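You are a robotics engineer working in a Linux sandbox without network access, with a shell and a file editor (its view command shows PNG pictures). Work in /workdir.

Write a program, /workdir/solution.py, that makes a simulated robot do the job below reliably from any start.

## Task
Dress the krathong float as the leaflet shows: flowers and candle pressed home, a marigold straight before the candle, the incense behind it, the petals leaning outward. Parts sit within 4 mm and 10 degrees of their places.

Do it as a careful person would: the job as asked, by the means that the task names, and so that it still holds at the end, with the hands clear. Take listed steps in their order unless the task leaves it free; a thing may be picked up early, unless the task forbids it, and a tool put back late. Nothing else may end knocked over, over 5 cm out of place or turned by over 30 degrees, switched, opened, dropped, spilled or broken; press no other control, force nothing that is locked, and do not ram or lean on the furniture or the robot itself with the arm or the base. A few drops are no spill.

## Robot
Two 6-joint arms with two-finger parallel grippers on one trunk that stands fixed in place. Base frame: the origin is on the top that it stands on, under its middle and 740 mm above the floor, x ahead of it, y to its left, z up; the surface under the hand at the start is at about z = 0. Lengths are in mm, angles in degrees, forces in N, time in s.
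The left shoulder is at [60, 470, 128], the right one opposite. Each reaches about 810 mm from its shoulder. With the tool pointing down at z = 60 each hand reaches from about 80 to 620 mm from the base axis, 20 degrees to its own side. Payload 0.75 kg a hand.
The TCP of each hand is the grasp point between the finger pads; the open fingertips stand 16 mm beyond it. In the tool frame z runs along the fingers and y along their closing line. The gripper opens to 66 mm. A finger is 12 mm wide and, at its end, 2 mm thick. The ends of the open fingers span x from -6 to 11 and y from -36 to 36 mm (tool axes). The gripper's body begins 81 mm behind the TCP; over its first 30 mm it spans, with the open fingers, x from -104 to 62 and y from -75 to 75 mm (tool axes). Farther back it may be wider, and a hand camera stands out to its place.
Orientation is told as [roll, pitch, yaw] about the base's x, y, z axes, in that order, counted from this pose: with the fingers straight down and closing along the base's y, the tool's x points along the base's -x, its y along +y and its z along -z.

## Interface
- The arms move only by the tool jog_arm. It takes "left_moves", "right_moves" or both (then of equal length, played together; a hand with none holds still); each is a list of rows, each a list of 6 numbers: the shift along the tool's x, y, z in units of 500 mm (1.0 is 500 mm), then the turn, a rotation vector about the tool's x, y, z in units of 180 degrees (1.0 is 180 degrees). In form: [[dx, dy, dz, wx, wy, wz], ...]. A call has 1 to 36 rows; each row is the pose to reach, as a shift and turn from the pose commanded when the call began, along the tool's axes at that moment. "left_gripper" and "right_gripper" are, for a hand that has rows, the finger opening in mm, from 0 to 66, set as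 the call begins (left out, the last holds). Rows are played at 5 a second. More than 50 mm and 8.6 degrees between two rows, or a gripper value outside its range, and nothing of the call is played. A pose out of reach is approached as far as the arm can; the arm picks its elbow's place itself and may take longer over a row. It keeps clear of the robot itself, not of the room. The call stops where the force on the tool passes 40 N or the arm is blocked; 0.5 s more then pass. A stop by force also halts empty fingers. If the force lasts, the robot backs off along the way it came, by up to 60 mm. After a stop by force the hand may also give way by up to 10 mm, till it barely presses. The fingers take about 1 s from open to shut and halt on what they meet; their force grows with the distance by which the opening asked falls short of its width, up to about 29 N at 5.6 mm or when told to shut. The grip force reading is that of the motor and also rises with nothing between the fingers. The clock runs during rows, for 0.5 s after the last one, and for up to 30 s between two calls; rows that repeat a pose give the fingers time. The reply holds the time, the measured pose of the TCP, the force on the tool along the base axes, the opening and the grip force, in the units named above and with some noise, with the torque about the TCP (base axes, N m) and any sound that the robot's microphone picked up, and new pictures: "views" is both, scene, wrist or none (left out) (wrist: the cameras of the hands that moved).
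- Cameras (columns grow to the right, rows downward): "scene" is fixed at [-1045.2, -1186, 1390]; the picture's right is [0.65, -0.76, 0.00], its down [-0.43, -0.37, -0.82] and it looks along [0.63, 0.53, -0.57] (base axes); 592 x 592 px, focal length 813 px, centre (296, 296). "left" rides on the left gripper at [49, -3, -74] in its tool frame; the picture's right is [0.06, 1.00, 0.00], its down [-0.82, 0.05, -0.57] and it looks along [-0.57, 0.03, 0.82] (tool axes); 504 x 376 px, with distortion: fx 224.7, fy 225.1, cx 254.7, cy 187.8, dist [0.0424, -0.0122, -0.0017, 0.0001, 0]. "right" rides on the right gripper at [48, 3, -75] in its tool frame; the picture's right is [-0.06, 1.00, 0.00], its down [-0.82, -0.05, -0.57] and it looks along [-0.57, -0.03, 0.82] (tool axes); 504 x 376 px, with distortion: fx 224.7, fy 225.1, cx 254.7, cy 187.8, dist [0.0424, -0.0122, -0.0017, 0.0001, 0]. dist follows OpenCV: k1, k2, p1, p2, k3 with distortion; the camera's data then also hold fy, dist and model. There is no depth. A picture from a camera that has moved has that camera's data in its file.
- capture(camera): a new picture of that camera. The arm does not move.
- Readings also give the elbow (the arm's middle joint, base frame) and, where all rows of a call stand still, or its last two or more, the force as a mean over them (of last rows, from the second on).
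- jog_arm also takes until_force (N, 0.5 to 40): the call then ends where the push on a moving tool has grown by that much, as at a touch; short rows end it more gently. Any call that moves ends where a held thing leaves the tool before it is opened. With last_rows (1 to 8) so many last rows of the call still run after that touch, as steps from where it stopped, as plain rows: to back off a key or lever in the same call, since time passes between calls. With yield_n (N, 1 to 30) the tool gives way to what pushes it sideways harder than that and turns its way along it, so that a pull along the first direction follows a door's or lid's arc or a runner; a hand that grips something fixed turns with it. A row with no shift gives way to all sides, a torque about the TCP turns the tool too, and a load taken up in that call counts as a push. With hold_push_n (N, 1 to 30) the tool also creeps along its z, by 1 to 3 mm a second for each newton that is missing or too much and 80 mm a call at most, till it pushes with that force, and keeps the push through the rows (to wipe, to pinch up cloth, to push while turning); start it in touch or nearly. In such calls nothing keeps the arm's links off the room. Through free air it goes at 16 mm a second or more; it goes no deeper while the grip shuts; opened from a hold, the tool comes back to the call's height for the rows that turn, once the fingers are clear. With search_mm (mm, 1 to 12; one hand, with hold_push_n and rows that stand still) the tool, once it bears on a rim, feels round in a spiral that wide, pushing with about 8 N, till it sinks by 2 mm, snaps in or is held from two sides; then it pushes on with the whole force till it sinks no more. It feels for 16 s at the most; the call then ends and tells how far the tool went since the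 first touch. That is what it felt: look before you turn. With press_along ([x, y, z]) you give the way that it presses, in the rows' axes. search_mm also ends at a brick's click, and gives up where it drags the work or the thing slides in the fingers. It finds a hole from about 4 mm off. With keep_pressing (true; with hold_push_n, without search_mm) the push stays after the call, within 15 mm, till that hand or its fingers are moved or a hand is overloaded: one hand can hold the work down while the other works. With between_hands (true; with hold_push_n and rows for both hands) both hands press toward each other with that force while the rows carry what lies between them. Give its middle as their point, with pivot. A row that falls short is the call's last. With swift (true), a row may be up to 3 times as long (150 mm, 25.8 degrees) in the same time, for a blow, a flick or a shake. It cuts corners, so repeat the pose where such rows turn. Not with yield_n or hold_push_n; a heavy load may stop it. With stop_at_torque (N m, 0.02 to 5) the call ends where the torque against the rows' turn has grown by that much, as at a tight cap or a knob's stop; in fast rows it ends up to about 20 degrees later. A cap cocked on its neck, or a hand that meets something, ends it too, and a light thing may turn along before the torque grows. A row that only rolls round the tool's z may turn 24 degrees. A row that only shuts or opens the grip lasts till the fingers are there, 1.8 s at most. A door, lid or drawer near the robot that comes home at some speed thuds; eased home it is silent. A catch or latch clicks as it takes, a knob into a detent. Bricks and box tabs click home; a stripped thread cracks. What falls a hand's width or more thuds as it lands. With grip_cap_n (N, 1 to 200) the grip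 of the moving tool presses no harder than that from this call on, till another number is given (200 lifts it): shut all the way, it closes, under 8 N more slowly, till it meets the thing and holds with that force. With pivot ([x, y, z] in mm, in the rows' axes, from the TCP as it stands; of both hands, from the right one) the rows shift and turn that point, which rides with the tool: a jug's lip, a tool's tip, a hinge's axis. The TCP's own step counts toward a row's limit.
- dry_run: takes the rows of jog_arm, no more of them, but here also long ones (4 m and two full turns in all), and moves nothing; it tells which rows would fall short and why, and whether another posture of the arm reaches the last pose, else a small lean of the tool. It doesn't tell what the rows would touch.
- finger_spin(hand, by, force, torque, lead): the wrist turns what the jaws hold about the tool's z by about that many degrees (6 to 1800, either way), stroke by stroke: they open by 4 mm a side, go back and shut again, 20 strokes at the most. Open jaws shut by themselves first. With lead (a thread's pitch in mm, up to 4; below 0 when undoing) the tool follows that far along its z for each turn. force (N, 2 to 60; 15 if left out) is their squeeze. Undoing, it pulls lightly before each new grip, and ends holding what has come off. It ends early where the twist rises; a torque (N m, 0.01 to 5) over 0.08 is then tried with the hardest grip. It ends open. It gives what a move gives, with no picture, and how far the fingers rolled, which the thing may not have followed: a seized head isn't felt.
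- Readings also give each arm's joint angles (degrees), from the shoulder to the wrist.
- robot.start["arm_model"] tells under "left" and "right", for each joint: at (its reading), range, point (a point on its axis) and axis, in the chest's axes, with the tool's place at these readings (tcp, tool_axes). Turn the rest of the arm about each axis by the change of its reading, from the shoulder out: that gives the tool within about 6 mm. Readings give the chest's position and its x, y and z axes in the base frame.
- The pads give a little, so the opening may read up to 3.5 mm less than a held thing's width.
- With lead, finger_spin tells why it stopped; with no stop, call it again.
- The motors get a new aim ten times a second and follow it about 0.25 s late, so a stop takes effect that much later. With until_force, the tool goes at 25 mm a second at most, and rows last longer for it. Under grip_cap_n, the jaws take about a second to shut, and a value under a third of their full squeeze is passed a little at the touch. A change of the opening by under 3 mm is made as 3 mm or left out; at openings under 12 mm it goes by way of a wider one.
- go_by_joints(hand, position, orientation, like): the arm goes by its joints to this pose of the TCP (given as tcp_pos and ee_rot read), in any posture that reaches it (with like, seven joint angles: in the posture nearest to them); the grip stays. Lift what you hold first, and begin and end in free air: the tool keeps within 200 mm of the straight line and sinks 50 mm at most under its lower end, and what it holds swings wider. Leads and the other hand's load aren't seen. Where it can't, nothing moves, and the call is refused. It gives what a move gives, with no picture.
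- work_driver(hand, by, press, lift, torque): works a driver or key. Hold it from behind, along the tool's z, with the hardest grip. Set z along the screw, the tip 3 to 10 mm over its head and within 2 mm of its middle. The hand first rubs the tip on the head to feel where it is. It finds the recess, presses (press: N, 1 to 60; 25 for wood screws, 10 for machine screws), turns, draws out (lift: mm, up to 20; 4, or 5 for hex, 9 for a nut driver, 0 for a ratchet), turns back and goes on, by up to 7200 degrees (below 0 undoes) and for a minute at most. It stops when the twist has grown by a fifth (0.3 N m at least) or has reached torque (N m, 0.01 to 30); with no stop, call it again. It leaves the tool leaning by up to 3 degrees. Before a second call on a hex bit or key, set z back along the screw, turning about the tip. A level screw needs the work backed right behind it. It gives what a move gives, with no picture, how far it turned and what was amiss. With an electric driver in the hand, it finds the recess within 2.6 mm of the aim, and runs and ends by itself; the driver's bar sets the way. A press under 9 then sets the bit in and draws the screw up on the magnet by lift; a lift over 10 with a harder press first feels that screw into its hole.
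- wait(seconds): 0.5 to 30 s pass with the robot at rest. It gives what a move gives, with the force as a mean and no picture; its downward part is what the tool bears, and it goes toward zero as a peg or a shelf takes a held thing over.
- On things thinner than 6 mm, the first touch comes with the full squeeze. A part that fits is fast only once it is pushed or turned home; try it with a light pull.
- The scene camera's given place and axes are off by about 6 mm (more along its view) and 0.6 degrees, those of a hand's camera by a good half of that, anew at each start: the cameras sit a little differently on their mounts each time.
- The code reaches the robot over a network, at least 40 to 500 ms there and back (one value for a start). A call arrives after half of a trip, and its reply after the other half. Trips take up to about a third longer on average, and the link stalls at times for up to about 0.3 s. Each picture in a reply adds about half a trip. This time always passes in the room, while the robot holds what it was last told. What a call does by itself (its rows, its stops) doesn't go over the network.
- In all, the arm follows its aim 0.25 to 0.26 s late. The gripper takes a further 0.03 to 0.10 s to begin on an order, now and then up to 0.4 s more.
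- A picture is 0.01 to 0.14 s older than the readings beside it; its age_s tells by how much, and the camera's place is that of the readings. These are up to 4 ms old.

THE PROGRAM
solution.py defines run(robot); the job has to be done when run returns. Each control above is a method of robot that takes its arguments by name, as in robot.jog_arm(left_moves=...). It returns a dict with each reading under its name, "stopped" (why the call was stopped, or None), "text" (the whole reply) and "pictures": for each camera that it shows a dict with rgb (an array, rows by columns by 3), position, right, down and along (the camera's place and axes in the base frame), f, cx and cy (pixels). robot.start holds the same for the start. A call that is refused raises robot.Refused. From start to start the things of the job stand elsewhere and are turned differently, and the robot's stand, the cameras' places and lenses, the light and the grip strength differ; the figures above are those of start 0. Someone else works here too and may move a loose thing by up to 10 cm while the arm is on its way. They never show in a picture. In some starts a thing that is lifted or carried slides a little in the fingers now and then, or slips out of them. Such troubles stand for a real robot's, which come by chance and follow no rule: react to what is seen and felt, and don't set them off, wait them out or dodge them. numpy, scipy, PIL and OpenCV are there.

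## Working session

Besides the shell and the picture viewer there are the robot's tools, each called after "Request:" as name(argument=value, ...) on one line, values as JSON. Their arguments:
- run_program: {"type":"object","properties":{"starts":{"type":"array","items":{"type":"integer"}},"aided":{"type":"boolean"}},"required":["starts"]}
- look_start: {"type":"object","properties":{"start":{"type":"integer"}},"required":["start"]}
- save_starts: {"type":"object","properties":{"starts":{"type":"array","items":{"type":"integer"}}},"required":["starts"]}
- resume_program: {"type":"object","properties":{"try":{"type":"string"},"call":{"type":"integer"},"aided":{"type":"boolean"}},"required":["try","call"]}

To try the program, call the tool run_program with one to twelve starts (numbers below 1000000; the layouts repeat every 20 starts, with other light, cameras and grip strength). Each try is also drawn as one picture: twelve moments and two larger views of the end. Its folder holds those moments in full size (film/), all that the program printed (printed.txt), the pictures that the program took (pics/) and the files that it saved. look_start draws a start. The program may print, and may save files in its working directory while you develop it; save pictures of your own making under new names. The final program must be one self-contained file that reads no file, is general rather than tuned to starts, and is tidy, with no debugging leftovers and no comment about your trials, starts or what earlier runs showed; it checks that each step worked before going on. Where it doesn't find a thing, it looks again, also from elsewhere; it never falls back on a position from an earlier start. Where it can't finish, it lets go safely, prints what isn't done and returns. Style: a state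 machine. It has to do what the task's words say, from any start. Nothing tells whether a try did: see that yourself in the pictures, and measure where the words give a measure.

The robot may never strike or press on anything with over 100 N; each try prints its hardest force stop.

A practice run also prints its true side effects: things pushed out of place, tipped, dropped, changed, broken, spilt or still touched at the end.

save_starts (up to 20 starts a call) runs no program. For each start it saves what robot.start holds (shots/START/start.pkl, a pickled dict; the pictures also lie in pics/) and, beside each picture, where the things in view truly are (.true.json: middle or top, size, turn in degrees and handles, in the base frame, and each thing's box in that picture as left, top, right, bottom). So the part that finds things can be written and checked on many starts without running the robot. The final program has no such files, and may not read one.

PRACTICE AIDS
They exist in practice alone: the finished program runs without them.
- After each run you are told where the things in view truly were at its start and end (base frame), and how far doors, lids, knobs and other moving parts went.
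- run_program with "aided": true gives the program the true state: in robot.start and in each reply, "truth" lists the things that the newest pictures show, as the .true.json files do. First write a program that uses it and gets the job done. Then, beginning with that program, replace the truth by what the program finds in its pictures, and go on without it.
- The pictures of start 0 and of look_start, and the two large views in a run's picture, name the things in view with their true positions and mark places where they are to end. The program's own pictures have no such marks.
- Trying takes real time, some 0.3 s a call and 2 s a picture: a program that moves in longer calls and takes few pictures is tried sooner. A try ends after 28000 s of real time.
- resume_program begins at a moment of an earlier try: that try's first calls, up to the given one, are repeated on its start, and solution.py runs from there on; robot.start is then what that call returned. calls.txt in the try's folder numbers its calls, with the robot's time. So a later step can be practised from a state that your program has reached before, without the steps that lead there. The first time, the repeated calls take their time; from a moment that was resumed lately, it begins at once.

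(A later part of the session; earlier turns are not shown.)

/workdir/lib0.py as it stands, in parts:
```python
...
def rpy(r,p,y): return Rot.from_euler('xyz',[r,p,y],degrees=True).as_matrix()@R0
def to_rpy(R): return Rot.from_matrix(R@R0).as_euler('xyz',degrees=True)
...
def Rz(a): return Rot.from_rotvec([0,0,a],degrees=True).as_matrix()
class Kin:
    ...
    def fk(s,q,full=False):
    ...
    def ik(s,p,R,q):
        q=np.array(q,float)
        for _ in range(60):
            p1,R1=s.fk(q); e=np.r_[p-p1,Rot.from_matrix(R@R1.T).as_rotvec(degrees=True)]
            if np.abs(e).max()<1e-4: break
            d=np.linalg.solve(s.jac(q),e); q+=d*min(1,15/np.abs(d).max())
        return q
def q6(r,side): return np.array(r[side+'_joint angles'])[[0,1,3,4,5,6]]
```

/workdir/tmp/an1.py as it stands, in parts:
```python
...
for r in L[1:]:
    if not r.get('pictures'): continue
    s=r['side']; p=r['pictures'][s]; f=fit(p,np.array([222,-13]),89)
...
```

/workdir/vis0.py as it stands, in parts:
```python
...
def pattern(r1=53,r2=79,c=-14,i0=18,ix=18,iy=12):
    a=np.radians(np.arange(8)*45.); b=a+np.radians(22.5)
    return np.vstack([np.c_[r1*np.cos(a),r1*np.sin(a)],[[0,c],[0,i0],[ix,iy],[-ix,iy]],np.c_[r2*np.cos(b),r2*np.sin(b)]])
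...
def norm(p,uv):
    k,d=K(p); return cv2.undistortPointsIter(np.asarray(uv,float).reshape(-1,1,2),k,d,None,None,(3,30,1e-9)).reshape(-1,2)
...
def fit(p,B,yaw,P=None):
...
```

```bash
cd /workdir; cat > tmp/an2.py <<'E'
import sys; sys.path.insert(0,'.')
from lib0 import *; from vis0 import *
np.set_printoptions(precision=2,suppress=True,linewidth=200)
obs=pickle.load(open('tmp/obs.pkl','rb')); obs=obs[:15]+obs[29:]
def res(z,pr=False):
    P=pattern(53,*z[:5]); out=[]
    for p,f in obs:
        W=np.c_[P,np.zeros(20)][f['J']]; n=f['n'][f['I']]+z[5:7]/225
        ok,rv,tv=cv2.solvePnP(W,n,np.eye(3),None,flags=cv2.SOLVEPNP_SQPNP); rv,tv=cv2.solvePnPRefineLM(W,n,np.eye(3),None,rv,tv,criteria=(3,50,1e-12))
        out.append((cv2.projectPoints(W,rv,tv,np.eye(3),None)[0][:,0]-n).ravel()*225)
    return np.concatenate(out)
r=least_squares(res,[79,-14,18,18,12,0,0],diff_step=1e-4,x_scale=1); print(r.x,np.std(r.fun))
L=pickle.load(open('runs/004_start10/log.pkl','rb'))
np.set_printoptions(precision=1)
kin={s:Kin(L[0],s) for s in('left','right')}
for i,r in enumerate(L[1:76]):
    s=r['side']; q=q6(r,s); k=kin[s]; p,R=k.fk(q); tp=np.array(r[s+'_tcp_pos'])
    qc=k.ik(r['cp'],r['cR'],q); qm=k.ik(tp,rpy(*r[s+'_ee_rot']),q)
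    print(r['kind'],r['clock'],r['cp'],'e',tp-r['cp'],'fk',p-tp if i<6 else '','qc-q',(qc-qm).round(2).tolist(),'f',r[s+'_contact_force'])
E
python3 tmp/an2.py | cut -c1-170
```

```text
[ 79.3  -13.11  18.91  18.    11.95   0.47   0.17] 0.3124341656172991
gbj 2.0 [300. 300. 250.] e [ 0.9 -2.  -5.6] fk [0.4 0.  0.2] qc-q [-0.21, -1.11, 0.02, -0.01, -0.13, -0.1] f [4.1, -4.1, 1.5]
gbj 3.4 [222. -13. 180.] e [-2.4 -3.3 -8.5] fk [ 0.1 -0.1 -0.4] qc-q [-0.12, -0.38, -1.02, -0.05, -0.21, 0.59] f [-2.4, -7.1, -2.1]
pic 4.7 [202. -13. 130.] e [  0.7  -1.6 -10.4] fk [0.1 0.4 0.4] qc-q [0.16, -1.16, -0.14, -0.06, -0.18, 0.27] f [2.0, 4.1, 0.3]
pic 6.1 [222. -13.  90.] e [-1.9 -2.2 -3.5] fk [0.  0.1 0.2] qc-q [-0.1, -0.17, -0.41, -0.06, -0.18, -0.39] f [-0.2, 0.1, 2.4]
pic 7.3 [242. -13.  70.] e [-2.2 -4.9 -5.6] fk [-0.  -0.3  0. ] qc-q [-0.01, -0.18, -0.82, -0.03, -0.3, -0.4] f [-1.7, -3.6, 1.2]
pic 9.7 [222. -13.  90.] e [  0.8  -4.2 -18.6] fk [ 0.5 -0.1 -0. ] qc-q [0.25, -1.86, -0.59, 0.03, 0.21, -0.44] f [1.9, 4.9, -1.6]
pic 12.1 [222. -13.  90.] e [ -0.2  -3.6 -17.3] fk  qc-q [0.12, -1.74, -0.52, -0.01, 0.14, -0.39] f [2.1, 5.6, -0.9]
pic 14.5 [222. -13.  90.] e [  0.2  -4.1 -16.9] fk  qc-q [0.12, -1.7, -0.51, 0.16, 0.02, -0.54] f [1.1, 3.7, -1.6]
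pic 16.9 [222. -13.  90.] e [ -0.1  -3.6 -16.4] fk  qc-q [0.1, -1.67, -0.46, 0.09, 0.04, -0.52] f [-0.4, 1.2, -0.9]
pic 19.3 [222. -13.  90.] e [ -0.1  -3.5 -16. ] fk  qc-q [0.1, -1.62, -0.47, 0.06, 0.08, 0.67] f [1.9, 3.7, -1.8]
pic 22.3 [222. -13.  90.] e [ -1.   -3.8 -15.7] fk  qc-q [0.08, -1.55, -0.54, -0.1, -0.02, 0.7] f [0.1, 1.2, -1.7]
pic 23.9 [222. -13.  70.] e [  0.7  -3.  -12.1] fk  qc-q [0.12, -1.43, 0.09, 0.25, -0.46, -0.17] f [3.1, 5.1, 1.5]
pic 26.2 [232.3  15.2 100. ] e [-1.4 -1.5 -8.6] fk  qc-q [-0.08, 0.16, -2.26, -0.01, 0.99, -0.26] f [-2.2, -7.2, -0.3]
pic 27.9 [211.7 -41.2 150. ] e [  1.   -1.3 -14. ] fk  qc-q [0.17, -1.65, -0.17, -0.01, -0.17, 0.18] f [2.9, 7.1, 0.1]
pic 29.5 [208.3 -50.6  75. ] e [-0.  -2.4 -3.4] fk  qc-q [0.1, -0.21, -0.37, -0.0, -0.02, 0.2] f [0.5, 0.8, 2.1]
pic 31.1 [235.7  24.6  75. ] e [-1.6 -3.7 -9.6] fk  qc-q [-0.06, -0.65, -0.72, 0.09, -0.03, -0.08] f [-3.4, -8.9, -1.1]
pic 34.3 [222. -13.  90.] e [ -0.8  -3.  -16.5] fk  qc-q [0.03, -1.7, -0.43, -0.01, 0.1, 0.35] f [2.9, 7.9, 0.1]
fr0 35.3 [223. -13.  90.] e [ -1.8  -3.2 -16.8] fk  qc-q [-0.07, -1.62, -0.63, -0.01, 0.22, 0.25] f [3.3, 8.3, -0.3]
fr0 36.2 [224. -13.  90.] e [ -2.8  -3.3 -16.8] fk  qc-q [-0.18, -1.53, -0.78, -0.01, 0.28, 0.14] f [1.7, 4.0, -1.4]
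fr0 37.1 [225. -13.  90.] e [ -3.6  -3.5 -16.6] fk  qc-q [-0.27, -1.49, -0.8, 0.02, 0.18, 0.04] f [-0.3, 1.3, -2.2]
fr0 38.0 [226. -13.  90.] e [ -3.9  -4.  -16.4] fk  qc-q [-0.28, -1.36, -0.98, 0.02, 0.22, -0.17] f [-1.4, -1.0, -3.0]
fr0 38.9 [227. -13.  90.] e [ -3.4  -3.6 -14.8] fk  qc-q [-0.23, -1.31, -0.74, -0.01, 0.03, -0.21] f [-2.5, -2.4, -1.0]
fr0 39.8 [228. -13.  90.] e [ -3.6  -3.7 -14.6] fk  qc-q [-0.23, -1.2, -0.89, -0.04, 0.16, -0.21] f [-0.9, -1.3, -1.4]
fr0 40.8 [229. -13.  90.] e [ -3.5  -4.  -14.3] fk  qc-q [-0.21, -1.13, -0.94, -0.04, 0.14, -0.19] f [-1.4, -1.4, -1.3]
fr0 41.7 [230. -13.  90.] e [ -4.1  -4.1 -14. ] fk  qc-q [-0.27, -1.05, -1.02, -0.04, 0.14, -0.25] f [-0.5, -2.7, -1.7]
fr0 42.6 [229. -13.  90.] e [ -2.9  -4.  -13.8] fk  qc-q [-0.14, -1.14, -0.82, -0.04, 0.04, -0.12] f [0.0, 0.0, -1.4]
fr0 43.5 [228. -13.  90.] e [ -1.9  -4.  -13.7] fk  qc-q [-0.03, -1.21, -0.7, -0.04, -0.03, -0.01] f [-0.3, 0.8, -0.3]
fr0 44.5 [227. -13.  90.] e [ -0.5  -3.2 -13.7] fk  qc-q [0.09, -1.23, -0.65, -0.05, 0.27, 0.11] f [1.1, 4.5, 0.3]
fr0 45.4 [226. -13.  90.] e [  0.5  -3.2 -13.7] fk  qc-q [0.2, -1.3, -0.53, -0.05, 0.22, 0.22] f [1.9, 4.2, -0.7]
fr0 46.2 [225. -13.  90.] e [  1.   -3.1 -13.6] fk  qc-q [0.25, -1.35, -0.43, -0.05, 0.17, 0.37] f [2.4, 3.8, -0.2]
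fr0 47.2 [224. -13.  90.] e [  1.2  -3.1 -13.8] fk  qc-q [0.28, -1.38, -0.43, -0.05, 0.19, 0.4] f [1.9, 4.7, -1.2]
fr0 48.1 [223. -13.  90.] e [  1.   -3.1 -14.2] fk  qc-q [0.24, -1.45, -0.39, -0.02, 0.13, 0.36] f [2.2, 6.3, 0.3]
fr0 49.0 [222. -13.  90.] e [  1.5  -3.  -14.2] fk  qc-q [0.29, -1.5, -0.3, -0.02, 0.1, 0.41] f [2.8, 6.3, -0.3]
fr0 49.9 [221. -13.  90.] e [  0.8  -3.1 -14.9] fk  qc-q [0.25, -1.57, -0.34, -0.09, 0.07, 0.38] f [2.6, 7.3, -0.3]
fr0 50.8 [220. -13.  90.] e [  1.5  -3.1 -14.9] fk  qc-q [0.33, -1.61, -0.26, -0.09, 0.04, 0.46] f [2.4, 7.6, 0.2]
fr0 51.7 [219. -13.  90.] e [  1.1  -3.6 -16.1] fk  qc-q [0.27, -1.69, -0.37, -0.02, 0.04, 0.39] f [3.0, 8.7, 0.5]
fr0 52.7 [218. -13.  90.] e [  1.8  -3.7 -16.2] fk  qc-q [0.36, -1.73, -0.33, -0.02, 0.04, 0.48] f [2.5, 7.3, 0.1]
fr0 53.6 [217. -13.  90.] e [  0.9  -3.2 -16.1] fk  qc-q [0.24, -1.75, -0.27, -0.03, -0.0, 0.36] f [2.9, 8.2, 0.1]
fr0 54.5 [216. -13.  90.] e [  1.8  -3.2 -16.1] fk  qc-q [0.34, -1.81, -0.17, -0.03, -0.04, 0.46] f [2.0, 8.0, -0.7]
fr0 55.4 [217. -13.  90.] e [  0.7  -3.2 -16. ] fk  qc-q [0.22, -1.74, -0.28, -0.03, -0.01, 0.34] f [2.6, 5.0, -0.5]
fr0 56.4 [218. -13.  90.] e [ -0.3  -3.2 -15.9] fk  qc-q [0.12, -1.6, -0.49, -0.07, 0.16, 0.25] f [1.7, 3.5, -1.5]
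fr0 57.2 [219. -13.  90.] e [ -1.3  -3.2 -15.8] fk  qc-q [0.01, -1.53, -0.59, -0.07, 0.19, 0.14] f [1.2, 2.5, -1.6]
fr0 58.2 [220. -13.  90.] e [ -2.3  -3.2 -15.6] fk  qc-q [-0.11, -1.45, -0.68, -0.07, 0.2, 0.02] f [0.2, 2.1, -2.3]
fr0 59.1 [221. -13.  90.] e [ -2.9  -3.7 -15.4] fk  qc-q [-0.17, -1.37, -0.77, -0.04, 0.12, -0.14] f [-0.4, -0.7, -1.7]
fr0 60.0 [222. -13.  90.] e [ -3.8  -3.7 -15.3] fk  qc-q [-0.27, -1.31, -0.86, -0.03, 0.14, -0.24] f [0.0, -0.5, -1.4]
fr1 60.9 [222. -12.  90.] e [ -3.   -4.2 -14.6] fk  qc-q [-0.14, -1.16, -0.97, -0.07, 0.2, -0.11] f [-1.3, -3.6, -2.2]
fr1 61.9 [222. -11.  90.] e [ -2.8  -4.7 -13.2] fk  qc-q [-0.13, -0.9, -1.11, -0.0, 0.21, -0.12] f [-0.9, -3.8, -2.1]
fr1 62.9 [222. -10.  90.] e [ -2.6  -4.8 -11.7] fk  qc-q [-0.09, -0.74, -1.08, -0.04, 0.11, -0.07] f [-2.0, -4.7, -1.0]
fr1 63.8 [222.  -9.  90.] e [-2.2 -4.7 -9.9] fk  qc-q [-0.06, -0.53, -1.08, -0.01, 0.12, -0.15] f [-1.9, -5.8, -1.6]
fr1 64.8 [222.  -8.  90.] e [-1.7 -4.1 -8.5] fk  qc-q [0.0, -0.46, -0.91, -0.08, 0.07, -0.07] f [-1.9, -7.0, -1.4]
fr1 65.7 [222.  -7.  90.] e [-1.5 -4.8 -8.1] fk  qc-q [0.03, -0.23, -1.22, -0.02, 0.28, -0.07] f [-2.9, -7.6, -1.3]
fr1 66.7 [222.  -6.  90.] e [-1.  -4.3 -9.2] fk  qc-q [0.06, -0.41, -1.12, -0.02, 0.37, -0.03] f [-2.2, -7.8, -0.6]
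fr1 67.6 [222.  -5.  90.] e [-0.7 -4.6 -8.8] fk  qc-q [0.11, -0.35, -1.15, -0.02, 0.33, 0.01] f [-2.3, -7.8, -0.7]
fr1 68.6 [222.  -6.  90.] e [-0.6 -3.5 -8.8] fk  qc-q [0.08, -0.57, -0.77, -0.02, 0.18, -0.02] f [-0.6, -5.1, 0.6]
fr1 69.5 [222.  -7.  90.] e [-0.6 -2.4 -8.8] fk  qc-q [0.03, -0.78, -0.42, -0.02, 0.03, -0.06] f [-0.4, -0.6, 0.4]
fr1 70.5 [222.  -8.  90.] e [-0.5 -1.2 -9. ] fk  qc-q [-0.0, -1.03, -0.04, -0.01, -0.1, 0.0] f [1.4, 2.9, 2.0]
fr1 71.4 [222.  -9.  90.] e [ -0.9  -0.9 -10.6] fk  qc-q [-0.03, -1.24, -0.01, -0.08, -0.05, -0.01] f [1.6, 3.9, 1.4]
fr1 72.4 [222. -10.  90.] e [ -1.5  -1.6 -13.2] fk  qc-q [-0.06, -1.37, -0.31, -0.11, 0.16, -0.03] f [2.9, 6.0, -0.1]
fr1 73.3 [222. -11.  90.] e [ -1.7  -1.3 -13.9] fk  qc-q [-0.12, -1.59, -0.09, -0.04, -0.03, -0.2] f [1.9, 6.5, 0.3]
fr1 74.3 [222. -12.  90.] e [ -2.5  -2.5 -16.5] fk  qc-q [-0.17, -1.68, -0.46, -0.04, 0.11, -0.24] f [3.2, 8.7, -1.5]
fr1 75.2 [222. -13.  90.] e [ -2.5  -2.1 -16.5] fk  qc-q [-0.18, -1.76, -0.33, -0.04, 0.07, -0.26] f [2.1, 8.3, -1.1]
fr1 76.3 [222. -14.  90.] e [ -2.8  -2.2 -16.2] fk  qc-q [-0.21, -1.7, -0.37, -0.04, 0.05, -0.29] f [2.1, 8.1, -0.5]
fr1 77.2 [222. -15.  90.] e [ -2.1  -2.2 -16.7] fk  qc-q [-0.14, -1.78, -0.34, -0.03, 0.1, -0.22] f [2.5, 8.5, -0.4]
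fr1 78.2 [222. -16.  90.] e [ -2.1  -1.5 -17. ] fk  qc-q [-0.16, -1.93, -0.16, -0.03, 0.06, -0.24] f [2.4, 8.5, -0.6]
fr1 79.1 [222. -17.  90.] e [ -2.3  -1.4 -16.2] fk  qc-q [-0.19, -1.89, -0.07, -0.03, -0.06, -0.27] f [2.1, 9.1, -0.6]
fr1 80.1 [222. -18.  90.] e [ -2.7  -1.6 -17. ] fk  qc-q [-0.23, -1.88, -0.26, -0.03, 0.11, -0.31] f [2.8, 8.1, 0.0]
fr1 81.0 [222. -19.  90.] e [ -2.7  -1.7 -16.2] fk  qc-q [-0.22, -1.81, -0.22, -0.03, 0.0, -0.31] f [2.2, 8.5, -0.3]
fr1 82.0 [222. -18.  90.] e [ -2.6  -2.8 -16.1] fk  qc-q [-0.17, -1.61, -0.53, -0.03, 0.12, -0.25] f [1.9, 7.9, -0.4]
fr1 82.9 [222. -17.  90.] e [ -2.6  -3.8 -16. ] fk  qc-q [-0.13, -1.42, -0.83, -0.03, 0.22, -0.21] f [0.6, 1.8, -0.8]
fr1 84.0 [222. -16.  90.] e [ -2.6  -4.9 -15.8] fk  qc-q [-0.09, -1.2, -1.15, -0.03, 0.33, -0.17] f [-1.2, -2.1, -2.0]
fr1 84.9 [222. -15.  90.] e [ -2.6  -5.6 -15. ] fk  qc-q [-0.06, -1.02, -1.29, -0.03, 0.29, -0.14] f [-0.6, -2.9, -2.1]
fr1 85.9 [222. -14.  90.] e [ -2.2  -5.  -12.9] fk  qc-q [-0.03, -0.81, -1.21, -0.03, 0.32, -0.12] f [-1.0, -4.9, -1.8]
fr1 86.8 [222. -13.  90.] e [ -1.7  -5.2 -11.3] fk  qc-q [0.04, -0.65, -1.17, -0.07, 0.2, -0.03] f [-1.5, -4.6, -2.0]
fr2 88.0 [222. -13.  91.] e [ -1.5  -4.7 -11. ] fk  qc-q [0.06, -0.67, -1.07, -0.1, 0.22, -0.01] f [-2.2, -5.7, -0.4]
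fr2 88.9 [222. -13.  92.] e [ -1.2  -4.2 -10.8] fk  qc-q [0.03, -0.74, -0.91, -0.01, 0.16, -0.06] f [-0.9, -5.7, -1.6]
```

```bash
cd /workdir; cat > lib1.py <<'E'
from lib0 import *
import vis0
LOG=[]
OUT=open('notes.txt','w')
def say(*a):
    with np.printoptions(precision=1,suppress=True,linewidth=200): print(*a,file=OUT,flush=True)
class Arm:
    def __init__(s,robot,side):
        s.robot=robot; s.side=side; st=robot.start
        s.kin=Kin(pickle.load(open('/workdir/shots/10/start.pkl','rb')) if 'arm_model' not in st else st,side)
        s.read(st); s.cp=s.p.copy(); s.cR=s.R.copy(); s.qc=s.q.copy()
        s.hi=np.array([.22,.6,.45,.05,.15,.3]); s.lo=-s.hi
    def read(s,r):
        s.last=r
        s.p=np.array(r[s.side+'_tcp_pos'],float); s.R=rpy(*r[s.side+'_ee_rot'])
        s.f=np.array(r[s.side+'_contact_force']); s.w=r[s.side+'_width']; s.gf=r[s.side+'_finger_force']
        s.q=s.kin.ik(s.p,s.R,q6(r,s.side))
    def play(s,poses,grip=None,tag='',**kw):
        rows=[[float(v) for v in np.r_[s.cR.T@(p-s.cp)/500,Rot.from_matrix(s.cR.T@R).as_rotvec()/np.pi]] for p,R in poses]
        a={s.side+'_moves':rows}
        if grip is not None: a[s.side+'_gripper']=float(grip)
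        r=s.robot.jog_arm(**a,**kw); s.read(r)
        s.cp,s.cR=poses[-1]; s.qc=s.kin.ik(s.cp,s.cR,s.q)
        s.note(r,tag); return r
    def note(s,r,tag):
        d=dict(r); d.update(side=s.side,tag=tag,cp=s.cp,cR=s.cR,qc=s.qc,q=s.q); LOG.append(d)
        extra=[l for l in r['text'].split('\n') if not l.startswith(('clock','left_','right_','chest','left joints','right joints'))]
        say(len(LOG),tag,s.side[0],r['clock'],'p',s.p,to_rpy(s.R),'c-p',s.cp-s.p,'f',s.f,'w',s.w,s.gf,r['stopped'] or '',extra or '')
    def go(s,p,R=None,step=25,hold=0,**kw):
        R=s.R if R is None else R; p=np.array(p,float)
        w=Rot.from_matrix(R@s.R.T).as_rotvec(degrees=True); d=p-s.p
        n=int(max(1,np.ceil(np.linalg.norm(d)/step),np.ceil(np.linalg.norm(w)/6.5)))
        q0=q=s.q; off=s.qc-s.q; poses=[]; way=np.zeros(6)
        for k in range(1,n+1):
            q1=s.kin.ik(s.p+d*k/n,Rot.from_rotvec(w*k/n,degrees=True).as_matrix()@s.R,q)
            m=np.abs(q1-q)>0.04; way=np.where(m,np.sign(q1-q),way)
            off=np.where(way>0,s.hi,np.where(way<0,s.lo,off))
            poses.append(s.kin.fk(q1+off)); q=q1
        r=s.play(poses+[poses[-1]]*hold,**kw)
        if kw.get('until_force') or r['stopped']: return r
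        e=s.qc-s.q; moved=s.q-q0; big=np.abs(moved).max()>4
        for j in range(6):
            if big and way[j]:
                sh=e[j]-(s.hi[j] if way[j]>0 else s.lo[j]); s.hi[j]+=sh; s.lo[j]+=sh
            elif moved[j]>0.06: s.hi[j]=e[j]
            elif moved[j]<-0.06: s.lo[j]=e[j]
            s.hi[j]=max(s.hi[j],e[j]); s.lo[j]=min(s.lo[j],e[j])
        return r
    def settle(s,p,R,tol=0.6,n=5,**kw):
        for i in range(n):
            if np.linalg.norm(s.p-p)<tol and i: break
            s.go(p,R,**kw)
        say('   settled',s.p-p,i,(s.hi-s.lo).round(2).tolist(),((s.hi+s.lo)/2).round(2).tolist())
    def grip(s,w,n=1,**kw): return s.play([(s.cp,s.cR)]*n,grip=w,**kw)
    def push(s,d,n=1,**kw): return s.play([(s.cp+np.array(d)*k/n,s.cR) for k in range(1,n+1)],**kw)
    def shot(s,tag=''):
        r=s.robot.capture(camera=s.side); d=dict(r); d.update(side=s.side,tag=tag); LOG.append(d); say(len(LOG),'shot',s.side,tag); return r['pictures'][s.side]
def save(): pickle.dump(LOG,open('log.pkl','wb'))
def truepose(a,B,yaw):
    p=a.shot('base'); f=vis0.fit(p,np.array(B[:2]),yaw,vis0.pattern(53,79.3,-13,19,18,12)); dR=Rot.from_rotvec(f['x'][3:],degrees=True).as_matrix()
    t=f['C']+dR@(a.p-p['position']); say('   true-read',t-a.p,f['x'][3:],len(f['I']),round(f['rms'],2)); return t-a.p,dR
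E
cat > tmp/lm.py <<'E'
import sys,cv2,numpy as np,pickle,glob
# lm.py run cols scale [crop x0,y0,x1,y1] idx...
run=sorted(glob.glob(f'/workdir/runs/{sys.argv[1]}*'))[-1]
L=pickle.load(open(run+'/log.pkl','rb')); cols,sc=int(sys.argv[2]),float(sys.argv[3]); a=sys.argv[4:]
crop=None
if a and ',' in a[0]: crop=[int(v) for v in a[0].split(',')]; a=a[1:]
idx=[int(v) for v in a if v.isdigit()] or [i+1 for i,r in enumerate(L) if r.get('pictures') and (not a or any(t in r.get('tag','') for t in a))]
ims=[]
for i in idx:
    for c,p in L[i-1]['pictures'].items():
        im=p['rgb'][:,:,::-1]
        if c!='scene': im=im[::-1,::-1]
        if crop: im=im[crop[1]:crop[3],crop[0]:crop[2]]
        im=cv2.resize(im.copy(),None,fx=sc,fy=sc,interpolation=cv2.INTER_CUBIC if sc>1 else cv2.INTER_AREA)
        cv2.putText(im,f"{i} {c[0]} {L[i-1].get('tag','')}",(3,14),0,.5,(0,255,255),1); ims.append(im)
h=max(i.shape[0] for i in ims); w=max(i.shape[1] for i in ims)
M=np.zeros((h*((len(ims)+cols-1)//cols),w*cols,3),np.uint8)
for k,i in enumerate(ims): M[k//cols*h:k//cols*h+i.shape[0],k%cols*w:k%cols*w+i.shape[1]]=i
cv2.imwrite('/workdir/tmp/a.jpg',M); print(M.shape,idx)
E
cat > solution.py <<'E'
import sys; sys.path.insert(0,'/workdir')
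from lib1 import *
def run(robot):
  try:
    L=Arm(robot,'left'); R=Arm(robot,'right')
    B=np.array([222,-13,0.]); off=np.array([-1,2.3,0])
    L.go([200,170,200],rpy(0,-40,-90)); L.go([200,130,70],rpy(0,-40,-90))
    Rg=rpy(0,0,11)
    F=np.array([282,-180,0.])-off
    R.go(F+[0,0,120],Rg,views='wrist',grip=50)
    R.settle(F+[0,0,75],Rg); R.shot('above')
    R.settle(F+[0,0,48],Rg,step=8); R.shot('around')
    R.grip(0,n=8,grip_cap_n=10,views='wrist',tag='shut')
    R.go(F+[0,0,80],Rg,step=4,views='wrist',tag='lifted')
    R.go(F+[0,0,120],Rg)
    H=B+Rz(89)@[0,-53,0]
    Rp=rpy(0,0,0)
    R.go(H+[0,0,110],Rp); R.settle(H+[0,0,90],Rp); L.shot('held')
    d,dR=truepose(R,B,89)
    R.settle(H-off+[0,0,82],dR.T@Rp); L.shot('held'); R.shot('held')
    for k in range(16):
        R.push([0,0,-3],tag='down')
        if k%3==2: L.shot('down')
    R.shot('pressed')
    R.grip(50,n=4); L.shot('open')
    R.go(H+[0,0,120],Rp,views='wrist'); L.shot('end')
  finally: save()
E
```

```text
(no output)
```

Request:
run_program(starts=[10], aided=true)

```text
start 10: the program ran to its end; ended at 56 s after 54 calls; force stops 0; side effects: none; picture: runs/005_start10/film.png
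truly, at the start (base frame, mm): banana trunk slice middle [222.0, -13.0, 18.0], turned 89.0 degrees; folded leaf petal middle [328.0, 276.0, 50.0], turned -99.0 degrees; folded leaf petal middle [314.0, 187.0, 50.0], turned -99.0 degrees; folded leaf petal middle [385.0, 268.0, 50.0], turned -99.0 degrees; folded leaf petal middle [372.0, 179.0, 50.0], turned -99.0 degrees; folded leaf petal middle [442.0, 259.0, 50.0], turned -99.0 degrees; folded leaf petal middle [429.0, 170.0, 50.0], turned -99.0 degrees; folded leaf petal middle [500.0, 250.0, 50.0], turned -99.0 degrees; folded leaf petal middle [486.0, 161.0, 50.0], turned -99.0 degrees; incense stick middle [368.0, -369.0, 74.0], turned -63.0 degrees; incense stick middle [413.0, -346.0, 74.0], turned -63.0 degrees; incense stick middle [458.0, -323.0, 74.0], turned -63.0 degrees; marigold flower middle [282.0, -180.0, 28.0], turned -79.0 degrees; globe amaranth flower middle [293.0, -234.0, 27.0], turned -79.0 degrees; marigold flower middle [336.0, -170.0, 28.0], turned -79.0 degrees; globe amaranth flower middle [347.0, -223.0, 27.0], turned -79.0 degrees
truly, at the end (base frame, mm): banana trunk slice middle [222.0, -13.0, 18.0], turned 89.0 degrees; folded leaf petal middle [328.0, 276.0, 50.0], turned -99.0 degrees; folded leaf petal middle [314.0, 187.0, 50.0], turned -99.0 degrees; folded leaf petal middle [385.0, 268.0, 50.0], turned -99.0 degrees; folded leaf petal middle [372.0, 179.0, 50.0], turned -99.0 degrees; folded leaf petal middle [442.0, 259.0, 50.0], turned -99.0 degrees; folded leaf petal middle [429.0, 170.0, 50.0], turned -99.0 degrees; folded leaf petal middle [500.0, 250.0, 50.0], turned -99.0 degrees; folded leaf petal middle [486.0, 161.0, 50.0], turned -99.0 degrees; incense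 stick middle [368.0, -369.0, 74.0], turned -63.0 degrees; incense stick middle [413.0, -346.0, 74.0], turned -63.0 degrees; incense stick middle [458.0, -323.0, 74.0], turned -63.0 degrees; marigold flower middle [275.0, -13.0, 39.0], turned -90.0 degrees; globe amaranth flower middle [293.0, -236.0, 27.0], turned -78.0 degrees; marigold flower middle [336.0, -171.0, 28.0], turned -78.0 degrees; globe amaranth flower middle [347.0, -225.0, 27.0], turned -78.0 degrees
```

```bash
cd /workdir; cat runs/005*/notes.txt | cut -c1-200; python3 tmp/lm.py 005 4 1 52,40,452,376
```

```text
1  l 3.7 p [198.3 172.1 200.8] [  0.8 -40.3 -90.6] c-p [ 0.7  0.5 -0.6] f [ 2.1 -4.8  0.3] w 65.9 0.0  
2  l 5.6 p [201.  130.2  69.1] [ -0.3 -39.9 -89.8] c-p [-2.5 -0.2 -7.2] f [ 1.2 -0.4  2.3] w 65.9 0.1  
3  r 7.9 p [ 283.4 -184.8  119.1] [-0.4  0.4 11. ] c-p [-2.7  1.8 -5.1] f [0.8 0.5 1.5] w 50.0 0.0  
4  r 9.1 p [ 282.5 -181.4   75.6] [ 0.1 -0.1 11.1] c-p [-2.6  0.3 -5.6] f [ 0.7 -0.6  2.3] w 50.0 0.0  
5  r 10.0 p [ 282.7 -182.    73.9] [-0.1 -0.1 11.1] c-p [-0.1 -1.7 -4.5] f [-0.7  1.1  2.7] w 50.0 0.0  
6  r 11.0 p [ 284.1 -181.9   75.6] [ 0.3 -0.1 10.7] c-p [2.2 2.3 5.6] f [-0.5  1.  -3.3] w 50.0 0.0  
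7  r 11.9 p [ 282.7 -182.1   75.4] [ 0.1  0.1 11.1] c-p [-2.8 -0.6 -4.9] f [1.  0.4 1.7] w 50.0 0.0  
   settled [-0.3  0.2  0.4] 4 [0.42, 1.08, 0.78, 0.16, 0.17, 0.31] [0.16, -0.04, -0.01, -0.07, -0.23, 0.24]
8 shot right above
9  r 13.6 p [ 282.8 -182.1   47.9] [-0.1  0.1 11.2] c-p [-2.5 -0.6 -4.7] f [ 0.3 -0.2  1.4] w 50.0 0.1  
   settled [-0.2  0.2 -0.1] 1 [0.37, 1.08, 0.78, 0.16, 0.17, 0.31] [0.13, -0.14, 0.1, -0.06, -0.39, 0.39]
10 shot right around
11 shut r 18.5 p [ 282.  -182.6   45.3] [-0.3  0.1 11.3] c-p [-1.7 -0.1 -2.1] f [0.9 1.7 4.3] w 24.8 8.0  
12 lifted r 21.1 p [ 282.4 -182.2   78.8] [ 0.  -0.1 10.8] c-p [1.6 3.3 6.9] f [ 0.7  0.  -3.6] w 24.8 7.6  
13  r 22.3 p [ 283.2 -181.4  119.5] [ 0.1 -0.1 10.7] c-p [0.9 1.7 7.6] f [ 0.3 -0.4 -3.1] w 24.8 8.1  
14  r 24.4 p [272.9 -15.7 108.5] [-0.2 -0.1  0.9] c-p [0.2 4.  1.5] f [-2.9 -7.3 -1.3] w 24.8 8.7  
15  r 25.3 p [275.8 -11.7  92. ] [-0.3 -0.1  0. ] c-p [ 0.3 -1.7 -4.5] f [-0.3  0.3  3.5] w 26.2 14.0  
16  r 26.2 p [274.9 -13.6  84.7] [-0.4  0.3 -0.2] c-p [ 0.5 -1.7  5. ] f [1.8 6.1 0.4] w 30.8 11.1  
17  r 27.1 p [273.2 -18.6  83.7] [-1.5  1.  -0.4] c-p [ 0.9 -0.9 11.3] f [ 1.9  4.8 -1.5] w 31.1 12.0  
18  r 28.0 p [279.  -10.7  97.9] [ 1.1 -0.9 -0.2] c-p [-0.7  5.1 14.2] f [ 0.6  0.4 -4.8] w 31.1 12.4  
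19  r 28.9 p [275.9 -14.1  93.3] [ 0.4 -0.2 -0.2] c-p [-3.8  0.6  3.2] f [2.3 5.  0.4] w 31.1 11.5  
   settled [ 0.9 -0.2  3.3] 4 [0.41, 0.0, 1.02, 0.01, 0.22, 0.59] [0.07, -0.62, -0.08, 0.37, -0.26, -0.08]
20 shot left held
21 shot right base
   true-read [-0.4  4.4  0.6] [-0.4 -2.6  1. ] 6 0.78
22  r 30.4 p [276.9 -15.   89.7] [ 1.1  1.9 -0.8] c-p [-1.1 -1.4 -4.4] f [0.7 0.4 1.8] w 31.1 12.2  
23  r 31.3 p [275.1 -16.   81.2] [ 0.6  3.  -1. ] c-p [-0.2 -1.7 -3.6] f [0.5 1.6 2. ] w 31.1 12.0  
24  r 32.2 p [276.6 -14.2  83.3] [ 0.4  2.6 -1. ] c-p [-2.2  2.   0.1] f [-3.4 -8.1 -1.2] w 31.1 11.6  
25  r 33.1 p [276.7 -14.6  80.4] [ 0.4  2.5 -1. ] c-p [-3.   0.2  5. ] f [2.4 6.7 0.5] w 31.1 11.7  
26  r 34.0 p [275.9 -15.6  79.2] [ 0.2  2.6 -1. ] c-p [-2.9 -0.5  7.8] f [ 4.3  7.4 -0.3] w 31.1 12.1  
   settled [-0.1  0.6 -2.8] 4 [0.39, 1.19, 0.55, 0.07, 0.16, 0.46] [0.05, -0.76, 0.55, 0.31, -0.38, -0.07]
27 shot left held
28 shot right held
29 down r 35.5 p [275.2 -17.   76.7] [ 0.1  2.6 -1. ] c-p [-2.2  0.9  7.3] f [4.4 8.8 0.7] w 31.1 11.9  
30 down r 36.4 p [275.3 -16.6  76. ] [ 0.4  2.5 -0.9] c-p [-2.3  0.5  5. ] f [3.7 5.5 0.6] w 31.1 12.2  
31 down r 37.3 p [275.8 -16.4  73.9] [ 0.6  2.3 -0.9] c-p [-2.8  0.3  4.1] f [4.5 6.5 1.1] w 31.1 11.8  
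32 shot left down
33 down r 38.5 p [276.  -16.1  72.1] [ 0.8  2.1 -0.9] c-p [-3.   0.   2.9] f [2.5 4.9 1.4] w 31.1 12.3  
34 down r 39.5 p [276.  -16.3  70.9] [ 0.9  2.1 -0.9] c-p [-3.   0.2  1.1] f [2.5 4.5 1.1] w 31.1 11.8  
35 down r 40.4 p [275.9 -16.   69.9] [ 1.   2.1 -0.9] c-p [-2.9 -0.1 -0.9] f [1.5 2.9 2.3] w 31.1 11.4  
36 shot left down
37 down r 41.6 p [275.8 -16.   67.8] [ 1.1  2.  -0.9] c-p [-2.8 -0.1 -1.8] f [0.8 1.7 1.4] w 31.1 10.9  
38 down r 42.5 p [275.8 -16.2  66.2] [ 1.2  2.  -0.9] c-p [-2.8  0.1 -3.2] f [0.4 0.6 2.8] w 31.1 12.0  
39 down r 43.4 p [275.3 -16.1  64.3] [ 1.2  1.9 -0.9] c-p [-2.3  0.  -4.3] f [0.4 0.2 1.9] w 31.1 11.9  
40 shot left down
41 down r 44.6 p [275.6 -15.7  61.7] [ 1.4  1.9 -0.9] c-p [-2.6 -0.4 -4.7] f [1.  0.5 2.6] w 31.1 12.0  
42 down r 45.5 p [275.5 -15.9  59.2] [ 1.4  1.8 -0.9] c-p [-2.5 -0.2 -5.2] f [0.8 0.1 2.9] w 31.1 11.9  
43 down r 46.4 p [275.6 -15.5  58.2] [ 1.5  1.8 -0.9] c-p [-2.6 -0.6 -7.2] f [2.  0.9 7.3] w 31.1 12.5  
44 shot left down
45 down r 47.5 p [275.8 -15.2  58. ] [ 1.6  1.7 -0.9] c-p [ -2.8  -0.9 -10. ] f [0.7 0.3 9.9] w 31.1 11.9  
46 down r 48.5 p [276.  -14.7  57.5] [ 1.8  1.7 -0.8] c-p [ -3.   -1.4 -12.5] f [-0.2 -0.2 11.9] w 31.1 11.9  
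47 down r 49.4 p [275.9 -14.4  57.2] [ 1.9  1.6 -0.8] c-p [ -2.9  -1.7 -15.2] f [-1. -3. 17.] w 31.1 11.8  
48 shot left down
49 down r 50.7 p [276.1 -13.9  55.8] [ 2.2  1.5 -0.8] c-p [ -3.1  -2.2 -16.8] f [-0.9 -1.9 17.3] w 31.1 12.6  
50 shot right pressed
51  r 53.7 p [276.  -13.5  55.8] [ 2.4  1.6 -0.8] c-p [ -3.   -2.6 -16.8] f [-0.3  0.1 -0.5] w 50.0 0.1  
52 shot left open
53  r 55.5 p [271.9 -15.5 119.2] [0.  0.3 0.1] c-p [ 0.3  2.9 11.3] f [-0.2 -0.6 -2.8] w 50.0 0.0  
54 shot left end
(1680, 1600, 3) [3, 8, 10, 11, 12, 20, 21, 27, 28, 32, 36, 40, 44, 48, 50, 52, 53, 54]
```

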